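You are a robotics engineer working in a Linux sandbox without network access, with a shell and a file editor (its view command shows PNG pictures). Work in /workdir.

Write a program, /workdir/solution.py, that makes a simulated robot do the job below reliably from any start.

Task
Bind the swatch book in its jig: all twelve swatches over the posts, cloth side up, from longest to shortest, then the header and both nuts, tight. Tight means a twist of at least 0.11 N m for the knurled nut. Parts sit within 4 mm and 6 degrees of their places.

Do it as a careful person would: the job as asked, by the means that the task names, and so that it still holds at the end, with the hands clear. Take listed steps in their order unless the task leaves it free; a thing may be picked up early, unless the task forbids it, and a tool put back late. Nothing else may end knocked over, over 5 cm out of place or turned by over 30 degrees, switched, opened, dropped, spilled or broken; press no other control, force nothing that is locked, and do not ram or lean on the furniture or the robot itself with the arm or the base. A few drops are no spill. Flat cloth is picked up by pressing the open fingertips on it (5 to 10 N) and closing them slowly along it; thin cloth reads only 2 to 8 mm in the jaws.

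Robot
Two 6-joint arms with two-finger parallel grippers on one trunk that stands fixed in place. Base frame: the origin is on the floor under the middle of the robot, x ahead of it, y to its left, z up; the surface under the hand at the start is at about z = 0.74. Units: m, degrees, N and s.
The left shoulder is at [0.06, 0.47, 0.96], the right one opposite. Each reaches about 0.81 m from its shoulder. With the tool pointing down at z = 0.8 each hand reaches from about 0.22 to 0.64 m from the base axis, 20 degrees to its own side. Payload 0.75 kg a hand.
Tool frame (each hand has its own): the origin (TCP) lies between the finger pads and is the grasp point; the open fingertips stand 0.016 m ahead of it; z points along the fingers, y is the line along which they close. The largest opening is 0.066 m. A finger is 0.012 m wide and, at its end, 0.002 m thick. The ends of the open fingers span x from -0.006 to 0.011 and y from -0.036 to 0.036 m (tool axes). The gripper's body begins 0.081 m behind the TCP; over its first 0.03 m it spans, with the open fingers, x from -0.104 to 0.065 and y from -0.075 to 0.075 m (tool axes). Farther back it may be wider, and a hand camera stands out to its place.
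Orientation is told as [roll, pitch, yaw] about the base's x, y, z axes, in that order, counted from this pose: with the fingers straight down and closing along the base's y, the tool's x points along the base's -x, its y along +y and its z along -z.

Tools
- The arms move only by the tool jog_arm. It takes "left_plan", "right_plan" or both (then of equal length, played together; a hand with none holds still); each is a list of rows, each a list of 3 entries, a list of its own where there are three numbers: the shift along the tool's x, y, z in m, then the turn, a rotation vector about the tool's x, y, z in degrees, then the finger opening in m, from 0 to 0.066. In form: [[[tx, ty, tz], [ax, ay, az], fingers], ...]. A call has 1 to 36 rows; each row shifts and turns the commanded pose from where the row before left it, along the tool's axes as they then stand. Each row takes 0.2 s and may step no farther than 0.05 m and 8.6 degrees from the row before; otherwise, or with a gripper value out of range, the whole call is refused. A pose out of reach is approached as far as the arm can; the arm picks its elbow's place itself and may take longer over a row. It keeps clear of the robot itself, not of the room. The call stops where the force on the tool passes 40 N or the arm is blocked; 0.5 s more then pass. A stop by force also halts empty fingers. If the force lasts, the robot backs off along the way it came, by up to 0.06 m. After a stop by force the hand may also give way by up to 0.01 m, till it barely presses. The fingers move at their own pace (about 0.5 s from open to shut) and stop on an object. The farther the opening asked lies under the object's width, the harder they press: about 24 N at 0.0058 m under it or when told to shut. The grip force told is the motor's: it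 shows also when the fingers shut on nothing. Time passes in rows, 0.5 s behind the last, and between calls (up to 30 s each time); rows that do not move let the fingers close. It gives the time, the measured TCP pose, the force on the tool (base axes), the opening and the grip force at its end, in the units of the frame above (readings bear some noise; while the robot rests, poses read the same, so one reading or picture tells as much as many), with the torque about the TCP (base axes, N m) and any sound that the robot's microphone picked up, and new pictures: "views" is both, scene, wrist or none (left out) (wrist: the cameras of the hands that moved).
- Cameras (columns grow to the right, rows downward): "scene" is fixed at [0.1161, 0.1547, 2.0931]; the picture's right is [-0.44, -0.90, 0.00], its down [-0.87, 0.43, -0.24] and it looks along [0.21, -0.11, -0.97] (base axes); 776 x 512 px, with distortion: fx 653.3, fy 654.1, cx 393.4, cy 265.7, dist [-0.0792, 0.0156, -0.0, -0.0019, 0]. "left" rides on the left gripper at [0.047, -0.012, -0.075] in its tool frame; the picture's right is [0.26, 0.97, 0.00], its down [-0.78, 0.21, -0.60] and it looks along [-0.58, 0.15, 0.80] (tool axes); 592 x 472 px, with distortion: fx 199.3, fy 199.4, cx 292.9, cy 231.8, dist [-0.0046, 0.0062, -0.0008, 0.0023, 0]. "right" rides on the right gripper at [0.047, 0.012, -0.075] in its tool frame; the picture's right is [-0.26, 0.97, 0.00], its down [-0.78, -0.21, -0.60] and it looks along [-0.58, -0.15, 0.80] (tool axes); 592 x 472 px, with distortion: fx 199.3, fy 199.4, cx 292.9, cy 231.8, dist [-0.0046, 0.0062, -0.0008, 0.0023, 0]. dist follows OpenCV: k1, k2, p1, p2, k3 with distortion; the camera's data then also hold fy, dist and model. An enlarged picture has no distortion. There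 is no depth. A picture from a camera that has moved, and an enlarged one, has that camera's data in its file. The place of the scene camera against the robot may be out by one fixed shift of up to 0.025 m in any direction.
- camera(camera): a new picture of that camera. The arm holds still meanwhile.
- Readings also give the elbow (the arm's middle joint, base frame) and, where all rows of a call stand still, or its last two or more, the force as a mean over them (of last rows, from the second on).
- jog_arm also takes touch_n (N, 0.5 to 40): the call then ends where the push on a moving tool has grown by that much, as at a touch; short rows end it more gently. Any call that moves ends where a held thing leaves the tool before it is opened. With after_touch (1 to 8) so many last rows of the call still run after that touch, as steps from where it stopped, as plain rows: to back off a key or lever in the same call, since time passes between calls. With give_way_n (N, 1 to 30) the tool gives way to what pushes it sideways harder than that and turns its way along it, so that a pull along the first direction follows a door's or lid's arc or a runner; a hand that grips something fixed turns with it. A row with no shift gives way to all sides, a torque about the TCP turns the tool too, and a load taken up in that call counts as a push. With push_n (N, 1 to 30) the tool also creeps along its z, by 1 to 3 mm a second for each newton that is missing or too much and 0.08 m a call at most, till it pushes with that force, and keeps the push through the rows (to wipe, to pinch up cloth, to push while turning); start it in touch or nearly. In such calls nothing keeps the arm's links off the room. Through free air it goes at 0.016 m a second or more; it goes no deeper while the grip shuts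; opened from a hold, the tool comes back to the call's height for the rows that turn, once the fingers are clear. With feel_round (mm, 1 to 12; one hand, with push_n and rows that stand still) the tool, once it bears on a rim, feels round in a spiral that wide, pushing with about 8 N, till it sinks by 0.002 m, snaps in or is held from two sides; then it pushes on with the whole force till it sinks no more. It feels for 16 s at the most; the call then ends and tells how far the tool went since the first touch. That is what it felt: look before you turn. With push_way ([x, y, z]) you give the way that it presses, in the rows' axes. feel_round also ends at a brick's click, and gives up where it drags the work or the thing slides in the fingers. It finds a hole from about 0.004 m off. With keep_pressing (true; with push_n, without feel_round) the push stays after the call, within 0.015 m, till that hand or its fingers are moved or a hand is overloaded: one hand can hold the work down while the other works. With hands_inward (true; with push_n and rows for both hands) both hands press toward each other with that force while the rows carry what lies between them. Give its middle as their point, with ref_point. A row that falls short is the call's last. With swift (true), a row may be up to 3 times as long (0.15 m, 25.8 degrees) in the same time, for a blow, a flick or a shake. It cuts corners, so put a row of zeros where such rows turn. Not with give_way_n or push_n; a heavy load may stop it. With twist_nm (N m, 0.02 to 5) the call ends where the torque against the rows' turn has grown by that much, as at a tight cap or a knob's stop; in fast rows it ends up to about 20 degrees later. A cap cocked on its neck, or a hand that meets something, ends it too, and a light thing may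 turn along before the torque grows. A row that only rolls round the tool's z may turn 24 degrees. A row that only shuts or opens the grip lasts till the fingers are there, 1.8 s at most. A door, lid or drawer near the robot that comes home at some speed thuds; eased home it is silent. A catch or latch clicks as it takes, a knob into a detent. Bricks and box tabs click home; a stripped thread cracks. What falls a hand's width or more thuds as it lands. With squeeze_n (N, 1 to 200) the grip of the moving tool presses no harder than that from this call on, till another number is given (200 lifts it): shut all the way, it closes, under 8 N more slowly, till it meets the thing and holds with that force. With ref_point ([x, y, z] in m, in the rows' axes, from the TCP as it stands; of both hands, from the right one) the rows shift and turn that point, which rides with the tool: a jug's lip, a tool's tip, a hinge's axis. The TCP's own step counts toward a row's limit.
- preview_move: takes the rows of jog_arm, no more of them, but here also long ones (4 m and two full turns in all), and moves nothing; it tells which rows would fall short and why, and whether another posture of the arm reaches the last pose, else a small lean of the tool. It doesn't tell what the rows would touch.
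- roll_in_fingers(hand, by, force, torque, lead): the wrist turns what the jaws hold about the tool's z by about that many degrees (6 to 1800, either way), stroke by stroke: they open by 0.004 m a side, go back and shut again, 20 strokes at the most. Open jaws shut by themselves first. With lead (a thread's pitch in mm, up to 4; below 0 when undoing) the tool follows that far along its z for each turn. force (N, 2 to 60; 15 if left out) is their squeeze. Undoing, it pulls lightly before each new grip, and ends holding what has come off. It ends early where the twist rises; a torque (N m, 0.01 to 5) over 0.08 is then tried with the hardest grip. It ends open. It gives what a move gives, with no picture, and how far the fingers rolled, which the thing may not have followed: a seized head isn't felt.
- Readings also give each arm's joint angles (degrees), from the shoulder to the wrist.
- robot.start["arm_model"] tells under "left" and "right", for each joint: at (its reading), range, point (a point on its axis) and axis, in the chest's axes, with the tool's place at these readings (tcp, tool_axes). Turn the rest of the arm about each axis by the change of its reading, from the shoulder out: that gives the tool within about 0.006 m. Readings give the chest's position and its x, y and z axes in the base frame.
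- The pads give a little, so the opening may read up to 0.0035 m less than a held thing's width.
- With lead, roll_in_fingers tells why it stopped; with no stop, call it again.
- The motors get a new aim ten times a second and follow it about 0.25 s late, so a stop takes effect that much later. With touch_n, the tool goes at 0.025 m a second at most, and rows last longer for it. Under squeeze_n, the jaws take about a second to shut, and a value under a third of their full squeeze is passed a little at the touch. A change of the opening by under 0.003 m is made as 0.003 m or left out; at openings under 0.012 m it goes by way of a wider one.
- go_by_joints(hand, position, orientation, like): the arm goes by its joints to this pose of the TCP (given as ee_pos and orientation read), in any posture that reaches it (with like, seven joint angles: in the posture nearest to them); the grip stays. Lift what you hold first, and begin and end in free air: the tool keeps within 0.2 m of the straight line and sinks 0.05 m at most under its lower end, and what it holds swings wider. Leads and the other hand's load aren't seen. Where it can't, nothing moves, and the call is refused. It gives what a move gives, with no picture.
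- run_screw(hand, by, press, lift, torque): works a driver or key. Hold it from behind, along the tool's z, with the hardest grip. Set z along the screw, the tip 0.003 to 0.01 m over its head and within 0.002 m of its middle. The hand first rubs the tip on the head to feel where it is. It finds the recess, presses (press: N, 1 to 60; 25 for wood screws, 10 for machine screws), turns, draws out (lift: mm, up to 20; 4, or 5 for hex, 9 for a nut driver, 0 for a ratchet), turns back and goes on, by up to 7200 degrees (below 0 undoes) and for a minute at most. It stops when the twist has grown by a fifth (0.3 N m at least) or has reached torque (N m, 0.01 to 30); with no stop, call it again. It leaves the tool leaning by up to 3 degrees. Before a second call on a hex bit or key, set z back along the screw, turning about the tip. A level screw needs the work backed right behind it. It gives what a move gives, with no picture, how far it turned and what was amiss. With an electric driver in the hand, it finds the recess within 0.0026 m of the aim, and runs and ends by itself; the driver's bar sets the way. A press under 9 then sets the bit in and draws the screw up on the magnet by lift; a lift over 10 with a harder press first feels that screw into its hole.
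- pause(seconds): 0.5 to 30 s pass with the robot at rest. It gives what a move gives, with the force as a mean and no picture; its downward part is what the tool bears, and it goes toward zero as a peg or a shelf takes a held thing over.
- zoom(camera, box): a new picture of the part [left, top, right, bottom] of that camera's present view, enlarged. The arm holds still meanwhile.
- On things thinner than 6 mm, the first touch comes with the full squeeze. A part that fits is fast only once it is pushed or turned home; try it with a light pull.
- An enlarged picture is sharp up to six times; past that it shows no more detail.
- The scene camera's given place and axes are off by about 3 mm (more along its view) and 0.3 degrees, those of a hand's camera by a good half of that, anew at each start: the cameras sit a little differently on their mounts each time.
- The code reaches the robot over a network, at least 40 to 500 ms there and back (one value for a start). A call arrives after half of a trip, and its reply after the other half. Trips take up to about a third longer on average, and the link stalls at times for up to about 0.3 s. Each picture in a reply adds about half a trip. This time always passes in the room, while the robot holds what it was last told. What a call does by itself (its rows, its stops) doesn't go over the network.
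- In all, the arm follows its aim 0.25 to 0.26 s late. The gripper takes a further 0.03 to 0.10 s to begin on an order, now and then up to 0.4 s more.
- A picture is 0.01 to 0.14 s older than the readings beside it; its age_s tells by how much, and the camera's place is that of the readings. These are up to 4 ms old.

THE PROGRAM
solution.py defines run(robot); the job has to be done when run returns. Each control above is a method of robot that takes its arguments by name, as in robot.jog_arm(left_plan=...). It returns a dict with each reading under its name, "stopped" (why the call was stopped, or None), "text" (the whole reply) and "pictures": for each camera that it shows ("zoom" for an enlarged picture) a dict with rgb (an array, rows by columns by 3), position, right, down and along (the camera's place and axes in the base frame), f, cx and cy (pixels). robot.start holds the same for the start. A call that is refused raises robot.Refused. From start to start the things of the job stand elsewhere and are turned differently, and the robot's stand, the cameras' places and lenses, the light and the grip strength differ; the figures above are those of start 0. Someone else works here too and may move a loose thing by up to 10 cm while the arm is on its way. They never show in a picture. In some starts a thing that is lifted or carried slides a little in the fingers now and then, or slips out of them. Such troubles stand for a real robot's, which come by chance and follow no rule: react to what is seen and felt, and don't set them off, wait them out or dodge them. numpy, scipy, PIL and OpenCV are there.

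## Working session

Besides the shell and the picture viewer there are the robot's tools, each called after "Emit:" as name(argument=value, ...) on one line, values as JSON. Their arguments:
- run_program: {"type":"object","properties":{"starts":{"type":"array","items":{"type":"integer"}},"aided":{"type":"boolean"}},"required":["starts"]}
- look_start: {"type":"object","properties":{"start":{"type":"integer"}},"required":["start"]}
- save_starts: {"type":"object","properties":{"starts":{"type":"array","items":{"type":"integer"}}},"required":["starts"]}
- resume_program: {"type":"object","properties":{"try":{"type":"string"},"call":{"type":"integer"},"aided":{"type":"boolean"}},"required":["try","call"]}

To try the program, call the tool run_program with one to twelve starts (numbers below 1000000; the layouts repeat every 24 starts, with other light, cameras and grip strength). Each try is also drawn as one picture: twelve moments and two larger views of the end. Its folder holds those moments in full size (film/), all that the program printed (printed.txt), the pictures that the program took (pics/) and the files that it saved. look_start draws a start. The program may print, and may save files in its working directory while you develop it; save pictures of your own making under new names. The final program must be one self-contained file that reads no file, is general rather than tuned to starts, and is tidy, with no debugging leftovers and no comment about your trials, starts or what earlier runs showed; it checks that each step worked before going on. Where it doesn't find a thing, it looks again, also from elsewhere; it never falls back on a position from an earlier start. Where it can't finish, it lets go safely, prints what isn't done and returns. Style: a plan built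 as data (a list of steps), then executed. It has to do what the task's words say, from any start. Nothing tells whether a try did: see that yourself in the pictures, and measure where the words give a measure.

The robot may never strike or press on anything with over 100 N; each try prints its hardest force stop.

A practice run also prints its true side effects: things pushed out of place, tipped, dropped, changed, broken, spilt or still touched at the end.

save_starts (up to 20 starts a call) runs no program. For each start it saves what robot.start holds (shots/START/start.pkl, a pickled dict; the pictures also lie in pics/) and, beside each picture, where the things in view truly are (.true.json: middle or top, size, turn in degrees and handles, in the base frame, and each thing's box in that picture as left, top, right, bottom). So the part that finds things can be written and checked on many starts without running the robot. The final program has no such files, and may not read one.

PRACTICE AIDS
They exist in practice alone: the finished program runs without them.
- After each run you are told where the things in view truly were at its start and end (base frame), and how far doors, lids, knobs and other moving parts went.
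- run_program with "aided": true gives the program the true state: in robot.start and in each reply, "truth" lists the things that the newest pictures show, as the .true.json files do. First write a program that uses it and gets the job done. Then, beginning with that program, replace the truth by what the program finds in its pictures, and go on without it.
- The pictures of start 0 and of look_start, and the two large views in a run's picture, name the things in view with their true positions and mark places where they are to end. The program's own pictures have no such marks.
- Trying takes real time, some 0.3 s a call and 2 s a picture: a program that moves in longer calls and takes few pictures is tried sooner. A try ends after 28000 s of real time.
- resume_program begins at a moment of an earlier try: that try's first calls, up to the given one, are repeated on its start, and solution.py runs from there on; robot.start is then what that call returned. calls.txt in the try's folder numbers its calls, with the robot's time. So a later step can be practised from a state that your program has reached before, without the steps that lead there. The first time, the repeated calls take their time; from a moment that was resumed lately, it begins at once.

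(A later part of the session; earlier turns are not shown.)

```bash
cd /workdir; cat src/a_geometry.py src/b_view.py src/c_arm.py
```

```text
"""Binds the swatch book: twelve swatches over the posts, longest first, then header and nuts.

Lengths are in metres and angles in radians, except where the robot's interface asks for degrees.
A pose is a 4 x 4 matrix. A flat part's frame lies on its top face midway between its holes, with
x toward the holed end; a nut's frame lies on its top; a hand's frame lies between its fingertips.
"""
from dataclasses import dataclass, field

import cv2
import numpy as np
from scipy import ndimage
from scipy.optimize import least_squares
from scipy.spatial.transform import Rotation

DEG = np.pi / 180
UP = np.array([0.0, 0.0, 1.0])
TABLE = 0.74
RIBS = 0.754

WIDTH = 0.058                 # of swatches and header
HEAD = 0.012                  # from the holes to the end of the part
HOLE_Y = 0.020
SWATCH_LENGTHS = [0.172 - 0.010 * i for i in range(12)]
SWATCH_THICK, SWATCH_HOLE = 0.005, 0.00365
HEADER_LENGTH, HEADER_THICK, HEADER_HOLE = 0.042, 0.010, 0.004
NUT_RADIUS, NUT_HEIGHT = 0.00825, 0.016
BACK_TOP, BACK_LENGTH, BACK_WIDTH = 0.755, 0.188, 0.072
POSTS_AHEAD = 0.076           # of the middle of the book's back
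POST_TOP, POST_RADIUS, THREAD_LENGTH = 0.833, 0.003, 0.010
OPEN = 0.066


class Trouble(Exception):
    """A step did not work out."""


# ---------------------------------------------------------------- poses

inv = np.linalg.inv


def unit(v):
    v = np.asarray(v, float)
    return v / np.maximum(np.linalg.norm(v, axis=-1, keepdims=True), 1e-12)


def turn(rotvec):
    return cv2.Rodrigues(np.array(rotvec, float))[0]


def turn_of(R):
    return Rotation.from_matrix(R[:3, :3]).as_rotvec()


def frame(R=None, p=(0, 0, 0)):
    T = np.eye(4)
    T[:3, 3] = p
    if R is not None:
        T[:3, :3] = R
    return T


def shift(x=0.0, y=0.0, z=0.0):
    return frame(None, (x, y, z))


def level(x, y, z, yaw=0.0):
    return frame(turn((0, 0, yaw)), (x, y, z))


def apply(T, points):
    return np.asarray(points, float) @ T[:3, :3].T + T[:3, 3]


def nudge(T, d):
    return T @ frame(turn(d[3:6]), d[:3])


def gap(A, B):
    """Shift and turn from pose A to pose B, in A's axes."""
    D = inv(A) @ B
    return np.r_[D[:3, 3], turn_of(D)]


def heading(T):
    return np.arctan2(-T[0, 1], T[1, 1])


def tilt(T):
    return np.arccos(np.clip(T[2, 2], -1, 1))


def levelled(T):
    return level(*T[:3, 3], heading(T))


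def wrap(angle):
    return (angle + np.pi) % (2 * np.pi) - np.pi


DOWN = np.diag([-1.0, 1.0, -1.0])


def pointing(lean, yaw=0.0):
    """Hand turn: fingers down, then pointed forward by lean, then turned about the vertical."""
    return frame(turn((0, 0, yaw)) @ turn((0, -lean, 0)) @ DOWN)


# ---------------------------------------------------------------- pictures and model fitting

class View:
    """A picture with its camera."""

    def __init__(self, picture):
        self.img = picture["rgb"].astype(np.float32)
        self.height, self.width = self.img.shape[:2]
        self.focal = np.array([picture["f"], picture.get("fy", picture["f"])])
        self.centre = np.array([picture["cx"], picture["cy"]])
        self.dist = np.array(picture.get("dist", np.zeros(5)), float)
        axes = np.array([picture["right"], picture["down"], picture["along"]]).T
        self.T = frame(Rotation.from_matrix(axes).as_matrix(), picture["position"])
        self.covered = np.zeros((self.height, self.width), np.uint8)

    def pixels(self, local):
        depth = np.maximum(local[..., 2], 1e-3)
        x, y = local[..., 0] / depth, local[..., 1] / depth
        k1, k2, p1, p2, k3 = self.dist
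        r = np.minimum(x * x + y * y, 5)
        g = 1 + k1 * r + k2 * r * r + k3 * r ** 3
        bent = [x * g + 2 * p1 * x * y + p2 * (r + 2 * x * x), y * g + p1 * (r + 2 * y * y) + 2 * p2 * x * y]
        return np.stack(bent, -1) * self.focal + self.centre

    def project(self, points, T=np.eye(4)):
        return self.pixels(apply(inv(self.T) @ T, points))

    def scale(self, point):
        """Pixels to the metre at a point."""
        return self.focal[0] / max(apply(inv(self.T), point)[2], 1e-3)

    def shows(self, uv, margin=2):
        u, v = uv[..., 0], uv[..., 1]
        inside = (u > margin) & (u < self.width - 1 - margin) & (v > margin) & (v < self.height - 1 - margin)
        rows, cols = np.clip(v, 0, self.height - 1).astype(int), np.clip(u, 0, self.width - 1).astype(int)
        return inside & (self.covered[rows, cols] == 0)

    def sample(self, uv):
        grid = np.asarray(uv, np.float32).reshape(len(uv), -1, 2)
        values = cv2.remap(self.img, grid[..., 0], grid[..., 1], cv2.INTER_LINEAR, borderMode=cv2.BORDER_REPLICATE)
        return values.reshape(np.shape(uv)[:-1] + (3,))

    def cover(self, points, T=np.eye(4), margin=0.0):
        """Marks the outline of a convex body as hiding what is behind it."""
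        hull = cv2.convexHull(np.clip(self.project(points, T), -9000, 9000).round().astype(np.int32))
        cv2.fillConvexPoly(self.covered, hull, 1)
        if margin >= 1:
            cv2.polylines(self.covered, [hull], True, 1, int(2 * margin))

    def patch(self, T, xs, ys):
        """The picture on a grid in a pose's xy plane, where it is seen, and the grid's points."""
        grid = np.stack(list(np.meshgrid(xs, ys, indexing="ij")) + [np.zeros((len(xs), len(ys)))], -1)
        local = apply(inv(self.T) @ T, grid)
        uv = self.pixels(local)
        return self.sample(uv), self.shows(uv) & (local[..., 2] > 0.02), apply(T, grid)

    def colour(self, T, xs, ys):
        values, seen, _ = self.patch(T, xs, ys)
        return np.median(values[seen], axis=0) if seen.sum() >= 3 else None


def whiteness(rgb):
    return rgb.min(-1)


def darkness(rgb):
    return -rgb.mean(-1)


def any_colour(rgb):
    return rgb


def likeness(colour):
    return any_colour if colour is None else lambda rgb: -np.linalg.norm(rgb - colour, axis=-1) / np.sqrt(3)


def line(a, b, outward, count):
    """Edge samples, one to a row: place, tangent, outward direction."""
    a, b = np.array(a, float), np.array(b, float)
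    along = (np.arange(count)[:, None] + 0.5) / count
    return np.c_[a + along * (b - a), np.tile(unit(b - a), (count, 1)), np.tile(outward, (count, 1))]


def arc(centre, radius, count, outward=1, start=0.0, span=2 * np.pi):
    angle = start + (np.arange(count) + 0.5) * span / count
    ray = np.c_[np.cos(angle), np.sin(angle), np.zeros(count)]
    return np.c_[np.array(centre) + radius * ray, np.cross(UP, ray), outward * ray]


def project_edges(view, edges, local):
    """Place, tangent and outward normal of each edge sample in the picture."""
    uv = view.pixels(apply(local, edges[:, :3]))
    along = unit(view.pixels(apply(local, edges[:, :3] + 1e-4 * edges[:, 3:6])) - uv)
    normal = np.c_[-along[:, 1], along[:, 0]]
    outward = view.pixels(apply(local, edges[:, :3] + 1e-4 * edges[:, 6:9])) - uv
    return uv, along, normal * np.where((outward * normal).sum(1) < 0, -1, 1)[:, None]


def find_edges(view, edges, local, reach, channel):
    """Looks across each edge sample for a fall of the channel (for any step, if it has colours)."""
    uv, along, normal = project_edges(view, edges, local)
    steps = np.arange(-reach - 2, reach + 2.01, 0.5)
    across = uv[:, None] + steps[None, :, None] * normal[:, None]
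    profile = channel(sum(view.sample(across + k * along[:, None]) for k in (-1.5, 0, 1.5)) / 3)
    fall = profile[:, :-2] - profile[:, 2:]
    fall = (fall[:, :-2] + 2 * fall[:, 1:-1] + fall[:, 2:]) / 4
    if fall.ndim == 3:
        fall = np.linalg.norm(fall, axis=2) / np.sqrt(3)
    steps = steps[2:-2]
    peak = np.argmax((fall * np.exp(-0.5 * (steps / reach) ** 2))[:, 1:-1], axis=1) + 1
    a, b, c = (fall[np.arange(len(peak)), peak + k] for k in (-1, 0, 1))
    offset = steps[peak] + 0.5 * np.clip(0.5 * (a - c) / np.minimum(a - 2 * b + c, -1e-6), -1, 1)
    found = uv + offset[:, None] * normal
    seen = view.shows(uv) & view.shows(found)
    return found, normal, seen, np.clip((b - 1.5) / 5, 0, 1)


def align(view, groups, start, reach):
    """The pose, moved across the line of sight to where its edges best meet those of the picture."""
    local = inv(view.T) @ start
    shrink = min(1 / (0.0005 * view.scale(start[:3, 3])), 1.0)
    small = cv2.resize(view.img, None, fx=shrink, fy=shrink, interpolation=cv2.INTER_AREA)
    half = int(reach * view.scale(start[:3, 3]) * shrink) + 1
    offsets = np.mgrid[-half:half + 1, -half:half + 1][::-1]
    score = -0.15 * (offsets ** 2).sum(0) / half ** 2
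    for edges, channel, _ in groups(start)[:2]:
        values = np.float32(channel(small)).reshape(small.shape[:2] + (-1,))
        slopes = np.stack([ndimage.gaussian_filter(values, (1, 1, 0), order=order) for order in ((0, 1, 0), (1, 0, 0))], -1)
        slopes = np.pad(slopes, [(half, half)] * 2 + [(0, 0)] * 2)
        uv, normals = project_edges(view, edges, local)[::2]
        for (u, v), normal in zip(((uv + 0.5) * shrink).astype(int)[view.shows(uv)], normals[view.shows(uv)]):
            fall = -slopes[v:v + 2 * half + 1, u:u + 2 * half + 1] @ normal
            fall = fall[..., 0] if fall.shape[2] == 1 else np.linalg.norm(fall, axis=2) / np.sqrt(3)
            score += cv2.dilate(np.tanh(fall / 3), np.ones((3, 3))) / len(edges)
    score = cv2.GaussianBlur(score, (0, 0), 1)
    best = offsets.reshape(2, -1)[:, np.argmax(score)] / shrink
    return view.T @ shift(*(best / view.focal * local[2, 3])) @ local


@dataclass
class Fit:
    T: np.ndarray
    seen: np.ndarray          # for each group of edges, the share that the picture shows
    support: np.ndarray       # and the share of those that lie on an edge of the picture
    weight: np.ndarray        # inverse covariance of the pose, in its own axes


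def fit_pose(view, groups, start, doubt, search, prior=None):
    """Moves a model till its edges lie on those of the picture.

    groups(pose) lists (edges, channel, roughness); doubt is that of the prior pose along and about
    its axes; search is how far from the start the edges are looked for. As blur moves an edge
    toward its dark side, each group may also swell or shrink a little.
    """
    to_camera = inv(view.T)
    local = to_camera @ start
    anchor = local if prior is None else to_camera @ prior
    scale = view.scale(start[:3, 3])
    member = np.vstack([np.tile(row, (len(e), 1)) for row, (e, _, _) in zip(np.eye(len(groups(start))), groups(start))])
    swell = np.zeros(member.shape[1])
    firmness = 1 / np.r_[doubt, swell + 0.4] ** 2
    for reach in np.geomspace(max(search * scale, 3.0), max(2.0, 0.0005 * scale), 5):
        sets = groups(view.T @ local)
        points = np.vstack([e[:, :3] for e, _, _ in sets])
        parts = [find_edges(view, e, local, reach, channel) for e, channel, _ in sets]
        found, normal, seen, clear = (np.concatenate(column) for column in zip(*parts))
        noise = member @ [np.hypot(0.4, rough * scale) for _, _, rough in sets]

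        def misses(pose):
            return ((view.pixels(apply(pose, points)) - found) * normal).sum(1) + member @ swell
        slope = np.c_[np.array([(misses(nudge(local, 1e-5 * d)) - misses(local)) / 1e-5 for d in np.eye(6)]).T, member]
        for _ in range(4):
            miss = misses(local)
            trust = seen * clear / (1 + (miss / np.hypot(reach / 4, noise)) ** 2) ** 2 / noise ** 2
            weight = slope.T @ (trust[:, None] * slope) + np.diag(firmness)
            step = -np.linalg.solve(weight, slope.T @ (trust * miss) + firmness * np.r_[gap(anchor, local), swell])
            local, swell = nudge(local, step[:6]), swell + step[6:]
    good = seen & (clear > 0.3) & (abs(misses(local)) < 2 * noise + 0.3)
    weight = weight[:6, :6] - weight[:6, 6:] @ np.linalg.solve(weight[6:, 6:], weight[6:, :6]) - np.diag(firmness[:6])
    return Fit(view.T @ local, seen @ member / member.sum(0), good @ member / np.maximum(seen @ member, 1), weight)


# ---------------------------------------------------------------- an arm

JOINTS = [0, 1, 3, 4, 5, 6]
FINGERTIPS = shift(0.0025, 0, 0.016)          # in the frame of the robot's TCP
TIP_HALF = 0.0049
STRETCH = 0.594                               # farthest use of shoulder to wrist
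CALIBRATION_DOUBT = np.r_[np.array([0.7, 1, 1, 3, 3, 3]) * DEG,      # joint offsets
                          [0.02, 0.02, 0.01], [0.4 * DEG] * 3,       # base
                          [0.001, 0.001, 0.002], [0.2 * DEG] * 3,    # hand
                          [1.5 * DEG] * 5]                           # sag for each metre of lever
MOUNT_DOUBT = [0.002] * 3 + [0.25 * DEG] * 3
# A joint sticks till its command is this far ahead, going the negative or the positive way.
LEAD = np.array([[-0.12, -0.3, -0.9, -0.25, -0.35, -0.2], [0.12, -0.3, 0.0, 0.2, 0.25, 0.1]]) * DEG
LEAD_DOUBT = np.array([0.08, 0.35, 0.25, 0.12, 0.15, 0.1]) * DEG
LIFT_LEAD = 3.6 * DEG                         # more for the shoulder going up, for each metre of lever
JITTER = np.array([0.0008] * 3 + [0.12 * DEG] * 3)                   # with which a command is carried out


def finger_edges(opening):
    edges = []
    for side in (-1, 1):
        near, far = np.array([TIP_HALF, side * opening / 2, 0]), np.array([-TIP_HALF, side * opening / 2, 0])
        inner, outer = np.array([-0.38, side * 0.11, -1]), np.array([0.19, side * 0.47, -1])
        back = near + (0, side * 0.00247, 0)
        edges += [line(near + 0.15 * (far - near), near + 0.85 * (far - near), (0, -side, 0), 10),
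                  line(far + 0.002 * inner, far + 0.02 * inner, (0, -side, 0), 12),
                  line(back + 0.002 * outer, back + 0.02 * outer, (1, 0, 0), 12)]
    return np.vstack(edges)


def finger_corners(opening, side):
    y = opening / 2
    corners = [(TIP_HALF, y, 0), (-TIP_HALF, y, 0), (TIP_HALF, y + 0.0025, 0),
               (-0.028, y + 0.0066, -0.06), (0.0163, y + 0.031, -0.06), (0.027, y + 0.0066, -0.06)]
    return np.array(corners) * (1, side, 1)


class Arm:
    """One arm: where its fingertips truly are, and how to get them somewhere in spite of friction."""

    def __init__(self, robot, name):
        self.robot, self.name = robot, name
        self.side = 1 if name == "left" else -1
        model, chest = robot.start["arm_model"][name], np.array(robot.start["chest position"])
        self.zero = np.array(model["at"])[JOINTS] * DEG
        self.limits = np.array(model["range"])[JOINTS] * DEG
        self.points = np.array(model["point"])[JOINTS] + chest
        self.axes = unit(np.array(model["axis"])[JOINTS])
        self.home = frame(Rotation.from_matrix(np.array(model["tool_axes"]).T).as_matrix(), model["tcp"] + chest)
        self.wrist = apply(inv(self.home @ FINGERTIPS), self.points[4])
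        self.errors = np.zeros(len(CALIBRATION_DOUBT))
        self.lens = View(robot.start["pictures"][name])
        self.told_mount = inv(self.home @ FINGERTIPS) @ self.lens.T
        self.mount = self.told_mount
        self.opening = OPEN
        self.held = self.load = None          # the part in the fingers, and its pose in the hand's frame
        self.read(robot.start)
        self.command = self.tcp
        self.way = np.zeros(6)
        self.lead, self.lead_doubt = LEAD.ravel().copy(), np.diag(np.tile(LEAD_DOUBT, 2) ** 2)

    # ---- kinematics

    def chain(self, q):
        """The TCP as the motors would tell it, and its Jacobian."""
        R, p, axes, points = np.eye(3), np.zeros(3), [], []
        for axis, point, angle in zip(self.axes, self.points, q - self.zero):
            axes.append(R @ axis)
            points.append(R @ point + p)
            R = R @ turn(axis * angle)
            p = points[-1] - R @ point
        T = frame(R, p) @ self.home
        return T, np.c_[np.cross(axes, T[:3, 3] - points), axes].T

    def hand(self, q, errors=None):
        """The true pose of the fingertips at these joint readings."""
        e = self.errors if errors is None else errors
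        lever = self.chain(q)[1][2]
        sag = [0, e[18] * lever[1] + e[19] * lever[2], e[20] * lever[2], e[21] * lever[3], e[22] * lever[4], 0]
        base = nudge(shift(*self.points[1]), e[6:12]) @ shift(*-self.points[1])
        return nudge(base @ self.chain(q + e[:6] + sag)[0] @ FINGERTIPS, e[12:18])

    def joints_for_tcp(self, T, q):
        for _ in range(30):
            here, J = self.chain(q)
            miss = np.r_[T[:3, 3] - here[:3, 3], turn_of(T @ inv(here))]
            if abs(miss).max() < 2e-6:
                return q
            step = np.linalg.solve(J.T @ J + 1e-7 * np.eye(6), J.T @ miss)
            q = q + step * min(1.0, 0.3 / abs(step).max())
        raise Trouble("a pose is out of reach")

    def joints_for(self, T, q):
        for _ in range(3):
            q = self.joints_for_tcp(T @ inv(self.hand(q)) @ self.chain(q)[0], q)
        return q

    def outstretch(self, T):
        """The line from the shoulder to the wrist for a pose of the hand."""
        return T[..., :3, :3] @ self.wrist + T[..., :3, 3] - self.points[1] - self.errors[6:9]

    def allowed(self, q):
        margin = np.array([3, 3, 22, 3, 3, 4]) * DEG
        return bool(np.all((q > self.limits[:, 0] + margin) & (q < self.limits[:, 1] - margin)) and q[4] > 8 * DEG)

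    def posture(self, T):
        """Joint readings that put the hand there, elbow up; None if there are none."""
        span = self.outstretch(T)
        if np.linalg.norm(span) > STRETCH or np.hypot(*span[:2]) < 0.15:
            return None
        azimuth = np.arctan2(span[1], span[0])
        q = np.array([-self.side * azimuth, 20 * DEG, 90 * DEG, 0, 60 * DEG, -self.side * wrap(azimuth - heading(T))])
        try:
            q = self.joints_for(T, q)
        except Trouble:
            return None
        q[5] = wrap(q[5])
        return q if self.allowed(q) else None

    def pulled_in(self, T, spare=0.002):
        """The pose, drawn toward the shoulder as far as the reach demands."""
        span = self.outstretch(T)
        excess = np.hypot(*span[:2]) - np.sqrt((STRETCH - spare) ** 2 - span[2] ** 2)
        return shift(*(-max(excess, 0) * unit(span[:2]))) @ T

    # ---- readings

    def read(self, reply):
        self.reply = reply
        R = Rotation.from_euler("xyz", reply[self.name + "_orientation"], degrees=True).as_matrix() @ DOWN
        self.tcp = frame(R, reply[self.name + "_ee_pos"])
        self.width = reply[self.name + "_gripper_width"]
        q = np.array(reply[self.name + "_joint angles"])[JOINTS] * DEG
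        here, J = self.chain(q)
        weigh = np.diag([1e4] * 3 + [1e3] * 3) ** 2
        miss = np.r_[self.tcp[:3, 3] - here[:3, 3], turn_of(self.tcp @ inv(here))]
        self.q = q + np.linalg.solve(J.T @ weigh @ J + 1e6 * np.eye(6), J.T @ weigh @ miss)

    @property
    def pose(self):
        return self.hand(self.q) @ inv(self.chain(self.q)[0]) @ self.tcp

    def look(self, points=None, T=np.eye(4)):
        """A picture from the hand's camera; enlarged around the points, if any are given."""
        if points is None:
            view = View(self.robot.camera(camera=self.name)["pictures"][self.name])
        else:
            self.lens.T = self.pose @ self.mount
            view = enlarged(self.robot, self.name, self.lens, apply(T, points))
        told = view.T @ inv(self.told_mount) @ inv(FINGERTIPS)
        view.hand = self.hand(self.q) @ inv(self.chain(self.q)[0]) @ told
        view.T = view.hand @ self.mount
        for side in (-1, 1):
            view.cover(finger_corners(self.width, side), view.hand, margin=2 + view.focal[0] / 200)
        return view

    # ---- motion

    def swing_to(self, T):
        """A free move by the joints, which also makes the commanded pose known."""
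        q = self.posture(T)
        if q is None:
            raise Trouble("a pose is out of reach")
        goal = self.chain(q + self.lead_at(q, np.zeros(6))[0])[0]
        angles = Rotation.from_matrix(goal[:3, :3] @ DOWN).as_euler("xyz", degrees=True)
        self.read(self.robot.go_by_joints(hand=self.name, position=goal[:3, 3].tolist(), orientation=angles.tolist(),
                                          like=np.insert(q / DEG, 2, 0).tolist()))
        self.command, self.way = goal, np.zeros(6)

    def leg(self, A, B, q, step):
        """Joint readings, a row apart, that take the hand from A to B with the wrist on a straight line."""
        start, end = apply(A, self.wrist), apply(B, self.wrist)
        yaw = wrap(heading(B) - heading(A))
        for spin in (yaw, yaw - np.sign(yaw) * 2 * np.pi):
            rest = turn_of(inv(A) @ level(0, 0, 0, -spin) @ B)
            count = int(np.ceil(max(np.linalg.norm(B[:3, 3] - A[:3, 3]) / step, np.linalg.norm(end - start) / step,
                                    np.hypot(spin, np.linalg.norm(rest)) / min(7 * DEG, step * 6), 1)))
            path = [q]
            for t in np.arange(1, count + 1) / count:
                R = turn((0, 0, t * spin)) @ A[:3, :3] @ turn(t * rest)
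                path.append(self.joints_for(frame(R, start + t * (end - start) - R @ self.wrist), path[-1]))
            if all(self.allowed(p) for p in path[-1:]) and max(abs(p[5]) for p in path) < self.limits[5, 1]:
                return path[1:]
        raise Trouble("the joints do not allow a move")

    def move(self, *poses, step=0.03, free=True):
        """Takes the hand through the poses; free says that nothing should hold it back."""
        path, last = [], self.pose
        for T in poses:
            path += self.leg(last, T, path[-1] if path else self.q, step)
            last = T
        self.follow(path, free)

    def lead_at(self, q, way):
        """How far the command has to be ahead of the joints, and how that rests on what was learnt."""
        share = np.c_[np.diag(1 - way), np.diag(1 + way)] / 2
        lead = share @ self.lead
        lead[1] += share[1, 1] * LIFT_LEAD * self.chain(q)[1][2, 1]
        return lead, share

    def follow(self, path, free=True):
        """Plays joint readings as rows, each led by the lag that friction and sag will cause."""
        stuck_at, before, way, aims = self.q, self.q, np.zeros(6), []
        for q in path:
            moving = abs(q - stuck_at) > 0.04 * DEG
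            way, stuck_at = np.where(moving, np.sign(q - stuck_at), way), np.where(moving, q, stuck_at)
            aims.append(q + self.lead_at(q, way)[0])
        self.play([self.chain(q)[0] for q in aims])
        self.way = np.where(way == 0, self.way, way)
        if free:
            self.learn(aims[-1] - self.q, way, self.q - before, len(path) > 1)

    def learn(self, lag, way, travel, surely_moved):
        """Updates the leads from the joints that slid, or that should have and did not."""
        drift = np.tile(LEAD_DOUBT, 2) * (0.12 + 0.6 * abs(travel[1:5]).max())
        self.lead_doubt += np.diag(drift ** 2)
        expected, share = self.lead_at(self.q, way)
        surprise = lag - expected
        telling = (way != 0) & (surely_moved | (way * travel > 0.05 * DEG) | (way * surprise > 0))
        spread = inv(self.chain(self.q)[1]) * JITTER
        noise = (spread @ spread.T + np.diag(LEAD_DOUBT / 4) ** 2)[np.ix_(telling, telling)]
        share = share[telling]
        gain = self.lead_doubt @ share.T @ inv(share @ self.lead_doubt @ share.T + noise)
        self.lead += gain @ surprise[telling]
        self.lead_doubt -= gain @ share @ self.lead_doubt

    def play(self, commands, **options):
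        rows = []
        for T in commands:
            d = gap(self.command, T)
            count = int(max(np.linalg.norm(d[:3]) / 0.048, np.linalg.norm(d[3:]) / (8.4 * DEG))) + 1
            for k in range(count):
                d = gap(self.command, T) / (count - k)
                rows.append([d[:3].tolist(), (d[3:] / DEG).tolist(), self.opening])
                self.command = nudge(self.command, d)
        for first in range(0, len(rows), 36):
            self.read(self.robot.jog_arm(**{self.name + "_plan": rows[first:first + 36]}, **options))
            if self.reply["stopped"] or "out of reach" in self.reply["text"]:
                self.command = self.tcp
                raise Trouble("the arm was stopped: %s" % (self.reply["stopped"] or "out of reach"))

    def grip(self, opening, **options):
        self.opening = opening
        self.play([self.command], **options)

    def creep(self, T, point=(0, 0, 0), free=True, stir=0.0):
        """A short move that brings a point riding with the hand to where it is at this pose, and stirs it there.

        The hand rather leans a little than turn back a stiff joint, which would land less exactly.
        """
        weigh = 1 / np.array([0.0002, 0.0002, 0.0005, 1.0 * DEG, 1.0 * DEG, 0.2 * DEG])
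        ease = np.array([5, 1, 1, 5, 5, 5]) * DEG
        for _ in range(3):
            q = self.q
            for _ in range(2):
                here, (tcp, J) = self.hand(q) @ inv(self.hand(self.q)) @ self.pose, self.chain(q + self.errors[:6])
                J[:3] += np.cross(J[3:].T, apply(inv(here @ inv(FINGERTIPS)), apply(here, point)) @ tcp[:3, :3].T).T
                miss = np.r_[apply(T, point) - apply(here, point), turn_of(T @ inv(here))]
                q = q + np.linalg.lstsq(np.r_[weigh[:, None] * J, np.diag(1 / ease)], np.r_[weigh * miss, (self.q - q) / ease], rcond=None)[0]
            slight = ((q - self.q) * self.way < 0) & (abs(q - self.q) < np.array([0, 0.2, 0.5, 0, 0, 0]) * DEG)
            ease = np.where(slight, 1e-6, ease)
        count = int(np.linalg.norm(apply(T, point) - apply(self.pose, point)) / 0.005) + 1
        path = [self.q + (q - self.q) * (k + 1) / count for k in range(count)]
        if stir:
            sway = np.linalg.pinv(J[:2] * (1, 0, 0, 0, 1, 0))
            path += [q + sway @ (np.cos(k * 0.8), np.sin(k * 0.8)) * stir * np.sin(np.pi * k / 24) for k in range(1, 25)]
        self.follow(path, free)

    def miss(self, T, point=(0, 0, 0)):
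        return apply(self.pose, point) - apply(T, point)

    def settle(self, T, point=(0, 0, 0), across=0.001, height=0.002, tries=5):
        """Creeps till the point is at its place; tells whether it got there."""
        for attempt in range(tries + 1):
            miss = self.miss(T, point)
            askew = abs(turn_of(self.pose @ inv(T))[2]) * HOLE_Y
            note("   settle", attempt, mm(miss), mm(askew))
            if np.hypot(*miss[:2]) + askew < across and abs(miss[2]) < height:
                return True
            if attempt < tries:
                self.creep(T, point)
        return False


def enlarged(robot, camera, whole, points):
    """An enlarged picture of the part of a camera's view that holds the points."""
    uv = whole.project(points)
    size = np.array([whole.width, whole.height], float)
    low, high = np.clip(uv.min(0), 0, size), np.clip(uv.max(0), 0, size)
    half = size / 2 * np.clip(((high - low) / size).max(), 1 / 6, 0.98)
    middle = np.clip((low + high) / 2, half, size - half)
    box = [int(v) for v in np.r_[middle - half, middle + half]]
    return View(robot.zoom(camera=camera, box=box)["pictures"]["zoom"])
```

```bash
cd /workdir; cat src/d_parts.py src/e_survey.py
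```

```text
# ---------------------------------------------------------------- the parts and how they look

@dataclass(eq=False)
class Part:
    kind: str                 # "swatch", "header" or "nut"
    name: str
    length: float
    thick: float
    T: np.ndarray = None      # where it was last seen, None if that is not known
    placed: bool = False

    def corners(self, grow=0.0):
        if self.kind == "nut":
            outline = arc((0, 0, 0), NUT_RADIUS + grow, 12)[:, :2]
        else:
            outline = [(x, y) for x in (HEAD + grow, HEAD - self.length - grow) for y in (-WIDTH / 2 - grow, WIDTH / 2 + grow)]
        return np.array([(x, y, z) for x, y in outline for z in (0, -self.thick)])

    def middle(self):
        return np.array([0 if self.kind == "nut" else HEAD - self.length / 2, 0, 0])


def box_outline(eye, front, back, half, drop, sides="fblr", spacing=0.003):
    """Edges of a flat box; those that face the eye are taken lower by drop."""
    edges = []
    for name, a, b, outward in (("f", (front, -half), (front, half), (1, 0, 0)), ("b", (back, -half), (back, half), (-1, 0, 0)),
                                ("l", (back, half), (front, half), (0, 1, 0)), ("r", (back, -half), (front, -half), (0, -1, 0))):
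        if name in sides:
            a, b = np.r_[a, 0], np.r_[b, 0]
            lower, inset = UP * drop * (np.dot(eye - a, outward) > 0), 0.002 * unit(b - a)
            count = int(np.clip(np.linalg.norm(b - a) / spacing, 6, 30))
            edges.append(line(a + inset - lower, b - inset - lower, outward, count))
    return np.vstack(edges)


def hole_rims(radius):
    return np.vstack([arc((0, y, 0), radius, 12, outward=-1) for y in (-HOLE_Y, HOLE_Y)])


def eye_in(view, T):
    return apply(inv(T), view.T[:3, 3])


def cloth_colour(view, T):
    return view.colour(T, np.linspace(-0.044, -0.018, 9), np.linspace(-0.022, 0.022, 15))


def swatch_edges(view, part, T):
    cloth, tail = likeness(cloth_colour(view, T)), HEAD - part.length

    def groups(pose):
        eye = eye_in(view, pose)
        return [(hole_rims(SWATCH_HOLE), whiteness, 0.0001),
                (box_outline(eye, HEAD, -HEAD, WIDTH / 2, 0, "flr"), whiteness, 0.0001),
                (box_outline(eye, -HEAD, tail, WIDTH / 2, 0, "lr"), cloth, 0.0003),
                (box_outline(eye, -HEAD, tail, WIDTH / 2, 0, "b"), cloth, 0.001)]
    return groups


def header_edges(view, part, T):
    like = likeness(view.colour(T, np.linspace(-0.008, 0.009, 7), np.linspace(-0.013, 0.013, 9)))

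    def groups(pose):
        return [(hole_rims(HEADER_HOLE), like, 0.0001),
                (box_outline(eye_in(view, pose), HEAD, HEAD - part.length, WIDTH / 2, 0), like, 0.0001)]
    return groups


def cylinder_sides(eye, centre, radius, top, bottom, count):
    """The two lines along which an upright cylinder turns away from the eye."""
    to_eye = eye[:2] - centre
    middle, half = np.arctan2(to_eye[1], to_eye[0]), np.arccos(min(radius / np.linalg.norm(to_eye), 1))
    rays = [np.array([np.cos(middle + s * half), np.sin(middle + s * half), 0]) for s in (-1, 1)]
    return np.vstack([line(np.r_[centre, top] + radius * r, np.r_[centre, bottom] + radius * r, r, count) for r in rays]), middle, half


def nut_edges(view, part, T):
    def groups(pose):
        sides, middle, half = cylinder_sides(eye_in(view, pose), np.zeros(2), NUT_RADIUS, -0.001, -NUT_HEIGHT + 0.001, 8)
        return [(arc((0, 0, 0), NUT_RADIUS, 24), any_colour, 0.0002), (sides, any_colour, 0.0002),
                (arc((0, 0, -NUT_HEIGHT), NUT_RADIUS, 10, start=middle - half, span=2 * half), any_colour, 0.0003)]
    return groups


def edges_of(view, part, T):
    return {"swatch": swatch_edges, "header": header_edges, "nut": nut_edges}[part.kind](view, part, T)


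def fit_part(view, part, start, doubt, search, prior=None):
    return fit_pose(view, edges_of(view, part, start), start, doubt, search, prior)


def locate(view, part, expected, doubt, reach):
    """Fits a part that may be as far as reach from where it is expected."""
    start = align(view, edges_of(view, part, expected), expected, reach)
    return fit_part(view, part, start, doubt, 0.0015, expected)


def convincing(fit, least=0.6):
    """Whether the first two groups of edges, which tell what the thing is, were both found."""
    return bool(np.all(fit.seen[:2] > 0.35) and np.all(fit.support[:2] > least))


def sight_post(view, tip, reach):
    """How far to the left and up a post appears from this tip, found by its thread; None if it does not show."""
    grain, eye = 0.0001, eye_in(view, tip)
    upright = tip @ frame(turn((0, 90 * DEG, 0)))
    downs, lefts = np.arange(-0.002, 0.025, grain), np.arange(-0.006 - reach, 0.006 + reach, grain)
    values, seen, _ = view.patch(upright, downs, lefts)
    grey = values.mean(2)

    def along_post(img, top, bottom):
        rows = (downs > top) & (downs < bottom)
        return (img * seen)[rows].sum(0) / np.maximum(seen[rows].sum(0), 20)

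    def beside(profile, offset):
        return [ndimage.shift(profile, side * offset / grain, order=1) for side in (-1, 1)]
    ripple = ndimage.uniform_filter1d(grey, 10, axis=1)
    ripple = abs(ndimage.gaussian_filter1d(ripple, 1.5, axis=0) - ndimage.uniform_filter1d(ripple, 10, axis=0))
    ripple = ndimage.uniform_filter1d(along_post(np.tanh(ripple / 4), 0.004, 0.01), 45)
    edge = np.linalg.norm(ndimage.gaussian_filter(values, (8, 1.2, 0), order=(0, 1, 0)), axis=2)
    edge = along_post(np.tanh(edge / 6), 0.003, 0.025)
    radius = POST_RADIUS * np.hypot(*eye[:2]) / abs(eye[0]) - 0.00005
    score = np.sqrt(np.prod(beside(edge, radius), axis=0)) + ripple - np.mean(beside(ripple, 0.0052), axis=0)
    column = np.argmax(score * (abs(lefts) < reach))
    middle = abs(lefts - lefts[column]) < 0.0018
    level_of = ndimage.uniform_filter1d(grey[:, middle].mean(1), 20)
    fall = (np.roll(level_of, 10) - np.roll(level_of, -10)) * ndimage.minimum_filter1d(seen[:, middle].all(1), 30)
    expected = THREAD_LENGTH + POST_RADIUS * eye[2] / np.hypot(*eye[:2])
    row = np.argmax(fall * (abs(downs - expected) < reach))
    note("   post score %.2f fall %.0f" % (score[column], fall[row]))
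    return None if score[column] < 0.45 or fall[row] < 6 else (lefts[column], expected - downs[row])


def fit_posts(view, posts, reach=0.004):
    """The pose of the posts' tips near the given one; None unless both show."""
    rows, sighted = list(np.diag(1 / np.array([0.002, 0.003, 0.001]))), [0, 0, 0]
    for y in (-HOLE_Y, HOLE_Y):
        tip = posts @ shift(y=y)
        found, eye = sight_post(view, tip, reach), eye_in(view, tip) + THREAD_LENGTH * UP
        if found is None:
            return None
        rows += [np.array([-eye[1] / eye[0], 1, 0]) / 0.0001, np.array([-eye[2] / eye[0], 0, 1]) / 0.0003]
        sighted += [found[0] / 0.0001, found[1] / 0.0003]
    offset, strain = np.linalg.lstsq(np.array(rows), sighted, rcond=None)[:2]
    return posts @ shift(*offset) if strain[0] < 40 else None


# ---------------------------------------------------------------- searching a level plane in a picture

CELL = 0.001


def span(middle, half):
    return np.arange(middle - half, middle + half, CELL)


def peaks(score, least, apart, most=400):
    score = np.float32(score)
    found = np.argwhere((score == cv2.dilate(score, np.ones((2 * apart + 1,) * 2))) & (score > least))
    return found[np.argsort(-score[tuple(found.T)])][:most]


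def find_heads(view, z, xs, ys):
    """Poses of white heads with two holes; which way each points is left open."""
    values, seen, points = view.patch(shift(z=z), xs, ys)
    white = cv2.GaussianBlur(whiteness(values), (0, 0), 0.8)
    ring = np.min([np.roll(white, (round(6.2 * np.cos(a)), round(6.2 * np.sin(a))), (0, 1)) for a in np.arange(8) * np.pi / 4], axis=0)
    holes = peaks(cv2.GaussianBlur((ring - white) / (ring + 20) * seen * (ring > 70), (0, 0), 0.8), 0.08, 3)
    places, levels = points[tuple(holes.T)], ring[tuple(holes.T)]
    heads = []
    for i, j in np.argwhere(np.triu(abs(np.linalg.norm(places[:, None] - places, axis=2) - 2 * HOLE_Y) < 0.006)):
        across = places[i] - places[j]
        T = level(*(places[i] + places[j]) / 2, np.arctan2(-across[0], across[1]))
        between, shown, _ = view.patch(T, np.linspace(-0.008, 0.008, 9), np.linspace(-0.012, 0.012, 13))
        if shown.mean() > 0.6 and np.percentile(whiteness(between[shown]), 3) > 0.8 * min(levels[i], levels[j]):
            red, _, blue = np.median(between[shown], axis=0)
            if blue < 1.2 * red:
                heads.append(T)
    return heads


def cloth_length(view, T):
    """The length of a swatch with this head: as far as the first step in colour behind it."""
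    xs = -np.arange(0.02, 0.19, CELL / 2)
    values = view.patch(T, xs, np.linspace(-0.025, 0.025, 26))[0]
    values = ndimage.uniform_filter(values, (2, 5, 1))
    step = np.median(np.linalg.norm(values[6:] - values[:-6], axis=2), axis=1)
    first = np.argmax(step > 14 + 2 * np.median(step[:40]))
    return HEAD - xs[3 + first + np.argmax(step[first:first + 6])]


def find_swatches(view, z, xs, ys, depth_doubt):
    """Pose and length of each swatch that lies cloth side up."""
    found = []
    for head in find_heads(view, z, xs, ys):
        choices = []
        for T in (head, head @ level(0, 0, 0, np.pi)):
            trial = Part("swatch", "", max(cloth_length(view, T), SWATCH_LENGTHS[-1]), SWATCH_THICK)
            fit = fit_part(view, trial, T, [0.03, 0.03, depth_doubt, 0.003, 0.003, 0.1], 0.002)
            choices.append((fit.support[2] + 0.3 * fit.support[3], fit))
        sides, fit = max(choices, key=lambda c: c[0])
        length = cloth_length(view, fit.T)
        if convincing(fit) and sides > 0.5 and length > 0.05 and all(np.linalg.norm(gap(fit.T, T)[:2]) > 0.02 for T, _ in found):
            found.append((fit.T, length))
    return found


def best_rectangle(score, points, length, width, yaws):
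    """The pose (of its middle) of the rectangle that stands out most from a band around it."""
    reach = int(np.hypot(length, width) / 2 / CELL) + 8
    x, y = np.mgrid[-reach:reach + 1, -reach:reach + 1] * CELL
    best = (-np.inf, None)
    for yaw in yaws:
        out = np.maximum(abs(x * np.cos(yaw) + y * np.sin(yaw)) - length / 2, abs(y * np.cos(yaw) - x * np.sin(yaw)) - width / 2)
        inside, band = out < 0, (out > 0) & (out < 0.006)
        match = cv2.filter2D(np.float32(score), -1, np.float32(inside / inside.sum() - band / band.sum()), borderType=cv2.BORDER_CONSTANT)
        at = np.unravel_index(np.argmax(match), match.shape)
        if match[at] > best[0]:
            best = (match[at], level(*points[at], yaw))
    return best


def navy(ratio):
    """How much a colour, given as its ratio to the table's, is that of the book's covers."""
    red, green, blue = np.moveaxis(ratio, -1, 0)
    tint = (blue - red) / (blue + red + 0.05)
    return np.clip((tint - 0.08) / 0.1, 0, 1) * (tint < 0.5) * (green > 0.25) * (green < 1.2) * (green < 0.9 * blue) * (green > red)


def find_header(view, part, table, z, xs, ys, depth_doubt):
    values, seen, points = view.patch(shift(z=z), xs, ys)
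    match, T = best_rectangle(navy(values / table) * seen, points, part.length, WIDTH, np.arange(0, 180, 7.5) * DEG)
    if match < 0.35:
        return None

    def lettering(pose):
        return np.percentile(view.patch(pose, span(-0.018, 0.006), span(0, 0.013))[0][..., 0], 90)
    T = max((T @ level(0, 0, 0, yaw) @ shift(*-part.middle()) for yaw in (0, np.pi)), key=lettering)
    fit = fit_part(view, part, T, [0.03, 0.03, depth_doubt, 0.003, 0.003, 0.1], 0.003)
    return fit.T if convincing(fit, 0.5) else None


def find_nuts(view, table, z, xs, ys, depth_doubt, most):
    values, seen, points = view.patch(shift(z=z), xs, ys)
    red, green, blue = np.moveaxis(values / table, -1, 0)
    brass = np.maximum(np.clip(((green - blue) / (green + blue + 0.05) - 0.12) / 0.15, 0, 1) * (red > 0.7 * green) * (green > 0.7),
                       np.clip((green - 1.55) / 0.2, 0, 1)) * seen
    radius = np.hypot(*np.mgrid[-15:16, -15:16]) * CELL
    top, ring = radius < NUT_RADIUS - CELL, (radius > NUT_RADIUS + CELL) & (radius < 0.015)
    score = cv2.filter2D(np.float32(brass), -1, np.float32(top / top.sum() - ring / ring.sum()))
    nuts, nut = [], Part("nut", "", 2 * NUT_RADIUS, NUT_HEIGHT)
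    for at in peaks(score, 0.45, 8, most + 6):
        fit = fit_part(view, nut, level(*points[tuple(at)]), [0.03, 0.03, depth_doubt, 1e-4, 1e-4, 1e-4], 0.002)
        if fit.support[0] > 0.7:
            nuts.append(fit.T)
    return nuts[:most]


# ---------------------------------------------------------------- the table, seen from above

XS, YS = np.arange(0.12, 0.9, CELL), np.arange(-0.48, 0.64, CELL)
CARD_SLOPE = 2.0


def overhead_view(robot):
    """One sharp picture of the work area, as the scene camera would take it looking straight down."""
    whole, plane = View(robot.camera(camera="scene")["pictures"]["scene"]), shift(z=RIBS)
    base, seen, _ = whole.patch(plane, XS, YS)
    total = np.float32(seen[..., None]) * 1e-3
    img = base * total
    for x in (0.32, 0.62):
        for y in (-0.27, 0.07, 0.41):
            corners = [(x + i * 0.19, y + j * 0.21, TABLE) for i in (-1, 1) for j in (-1, 1)]
            tile, shown, _ = enlarged(robot, "scene", whole, np.array(corners)).patch(plane, XS, YS)
            both = np.float32(shown & seen)[..., None]
            exposure = (cv2.blur(base * both, (61, 61)) + 0.1) / (cv2.blur(tile * both, (61, 61)) + 0.1)
            share = cv2.distanceTransform(np.uint8(shown), cv2.DIST_L1, 3)[..., None]
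            img, total = img + tile * exposure * share, total + share
    x, y, z = whole.T[:3, 3]
    return View(dict(rgb=img / (total + 1e-9), f=(z - RIBS) / CELL, cx=(y - YS[0]) / CELL, cy=(x - XS[0]) / CELL,
                     position=(x, y, z), right=(0, 1, 0), down=(1, 0, 0), along=-UP))


def like_table(ratio, slack=1.0):
    red, green, blue = np.moveaxis(np.log(ratio + 0.01), -1, 0)
    return (abs(red - green) < 0.09 * slack) & (abs(blue - green) < 0.13 * slack) & (green > -0.6) & (green < 0.35)


def table_colour(view):
    colours = view.patch(shift(z=TABLE), span(0.52, 0.25)[::4], span(0.07, 0.42)[::4])[0].reshape(-1, 3)
    colour = np.median(colours, axis=0)
    for slack in (2, 1):
        colour = np.median(colours[like_table(colours / colour, slack)], axis=0)
    return colour


def find_card(view, table):
    """The outline of the leaning instruction card and the two ends of its foot; None if there is none."""
    values, _, points = view.patch(shift(z=TABLE), XS, YS)
    pale = cv2.morphologyEx(np.uint8((values / table)[..., 2] > 1.55), cv2.MORPH_CLOSE, np.ones((4, 4)))
    labels, _ = ndimage.label(pale)
    areas = np.bincount(labels.ravel())[1:] * CELL ** 2
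    if areas.max(initial=0) < 0.012:
        return None
    hull = cv2.convexHull(np.float32(points[labels == 1 + np.argmax(areas)][:, :2]))
    hull = cv2.approxPolyDP(hull, 0.004, True)[:, 0].astype(float)
    ends = max(zip(hull, np.roll(hull, 1, axis=0)), key=lambda e: abs(e[0][1] - e[1][1]) - 2 * (e[0][0] + e[1][0]))
    return np.c_[hull, np.full(len(hull), TABLE)], sorted(ends, key=lambda p: p[1])


def find_posts(view, table):
    """The pose of the posts' tips, from the back of the book in its jig."""
    values, seen, points = view.patch(shift(z=BACK_TOP), XS, YS)
    match, T = best_rectangle(navy(values / table) * seen, points, BACK_LENGTH, BACK_WIDTH, np.arange(-15, 16, 3) * DEG)
    if match < 0.6:
        return None
    like = likeness(view.colour(T, span(0, 0.05), span(0, 0.02)))
    fit = fit_pose(view, lambda pose: [(box_outline(UP, BACK_LENGTH / 2, -BACK_LENGTH / 2, BACK_WIDTH / 2, 0), like, 0.0003)],
                   T, [0.01, 0.01, 1e-4, 1e-4, 1e-4, 0.05], 0.003)
    return fit.T @ shift(POSTS_AHEAD, 0, POST_TOP - BACK_TOP)


def jig_corners():
    """In the frame of the posts' tips."""
    return np.array([(x - POSTS_AHEAD, y, z - POST_TOP) for x in (-0.114, 0.114) for y in (-0.055, 0.055) for z in (TABLE, RIBS)])


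def post_corners(y, grow=0.0):
    return np.array([(i * (POST_RADIUS + grow), y + j * (POST_RADIUS + grow), z)
                     for i in (-1, 1) for j in (-1, 1) for z in (grow, BACK_TOP - POST_TOP)])


class Table:
    """What lies where, and how high things stand."""

    def __init__(self, robot):
        self.robot = robot
        self.swatches = [Part("swatch", "swatch %d" % (i + 1), length, SWATCH_THICK) for i, length in enumerate(SWATCH_LENGTHS)]
        self.header = Part("header", "the header", HEADER_LENGTH, HEADER_THICK)
        self.nuts = [Part("nut", "nut %d" % (i + 1), 2 * NUT_RADIUS, NUT_HEIGHT) for i in range(2)]
        self.parts = self.swatches + [self.header] + self.nuts
        self.posts = self.card = self.top = self.fixed = None
        self.slots = []           # the middles of the places where swatches lay on ribs
        self.lift = None          # what has to be added to the told height of the scene camera

    def swatch_of(self, length):
        return min(self.swatches, key=lambda part: abs(part.length - length))

    def survey(self):
        """Finds the loose parts anew; the arms have to be out of the way."""
        view = overhead_view(self.robot)
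        colour = table_colour(view)
        if self.lift is None:
            lengths = [length for _, length in find_swatches(view, RIBS + SWATCH_THICK, XS, YS, 1e-4)]
            if len(lengths) < 4:
                raise Trouble("the swatches are not to be seen")
            true = sum(self.swatch_of(length).length for length in lengths)
            self.lift = (true / sum(lengths) - 1) * (view.T[2, 3] - RIBS)
        view.T[2, 3] += self.lift
        self.card = find_card(view, colour)
        if self.card:
            view.cover(self.card[0])
        for part in self.parts:
            part.T = part.T if part.placed else None
        for T, length in find_swatches(view, RIBS + SWATCH_THICK, XS, YS, 1e-4):
            part = self.swatch_of(length)
            if not part.placed:
                part.T = T
                view.cover(part.corners(0.002), T)
        if self.posts is None:
            self.posts = find_posts(view, colour)
        if self.posts is None:
            raise Trouble("the jig is not to be seen")
        for body in (jig_corners(), post_corners(-HOLE_Y, 0.002), post_corners(HOLE_Y, 0.002)):
            view.cover(body, self.posts)
        if not self.header.placed:
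            self.header.T = find_header(view, self.header, colour, TABLE + HEADER_THICK, XS, YS, 1e-4)
        loose = [nut for nut in self.nuts if not nut.placed]
        for nut, T in zip(loose, find_nuts(view, colour, TABLE + NUT_HEIGHT, XS, YS, 1e-4, len(loose))):
            nut.T = T
        self.map_heights(view, colour)
        return view

    def map_heights(self, view, colour):
        view.covered[:] = 0
        for part in self.parts:
            if part.T is not None and part.T[2, 3] - part.thick < TABLE + 0.004:
                view.cover(part.corners(0.003), part.T)
        for y in (-HOLE_Y, HOLE_Y):
            view.cover(post_corners(y, 0.002), self.posts)
        values, seen, _ = view.patch(shift(z=TABLE), XS, YS)
        bare = like_table(cv2.GaussianBlur(values, (0, 0), 0.8) / colour) | (~seen & (values.sum(2) > 0))
        labels, _ = ndimage.label(cv2.medianBlur(np.uint8(bare), 5))
        bare = labels == 1 + np.argmax(np.bincount(labels.ravel())[1:])
        self.top = cv2.fillConvexPoly(np.zeros(bare.shape, np.uint8), cv2.convexHull(cv2.findNonZero(np.uint8(bare))), 1)
        self.top = cv2.erode(self.top, np.ones((7, 7)))
        self.fixed = np.float32(np.where(bare | (self.top == 0), TABLE, RIBS))
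        raise_to(self.fixed, apply(self.posts, jig_corners()))
        for y in (-HOLE_Y, HOLE_Y):
            raise_to(self.fixed, apply(self.posts, post_corners(y)))
        if self.card:
            right, left = self.card[1]
            along = unit(left - right)
            x, y = np.meshgrid(XS - right[0], YS - right[1], indexing="ij")
            sideways, behind = x * along[0] + y * along[1], x * along[1] - y * along[0]
            beside = (sideways < -0.01) | (sideways > np.linalg.norm(left - right) + 0.01)
            self.fixed = np.maximum(self.fixed, np.float32(np.where(beside | (behind < 0), TABLE, RIBS + CARD_SLOPE * behind)))

    def heights(self, without=None):
        heights = self.fixed.copy()
        for part in self.parts:
            if part.T is not None and part is not without:
                raise_to(heights, apply(part.T, part.corners()))
        return heights


def cells(points):
    return (np.clip(((points[..., 0] - XS[0]) / CELL).round().astype(int), 0, len(XS) - 1),
            np.clip(((points[..., 1] - YS[0]) / CELL).round().astype(int), 0, len(YS) - 1))


def raise_to(heights, corners):
    """Enters a convex body in a height map."""
    inside = cv2.fillConvexPoly(np.zeros(heights.shape, np.uint8), cv2.convexHull(np.int32(cells(corners)[::-1]).T.copy()), 1) > 0
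    heights[inside] = np.maximum(heights[inside], corners[:, 2].max())
```

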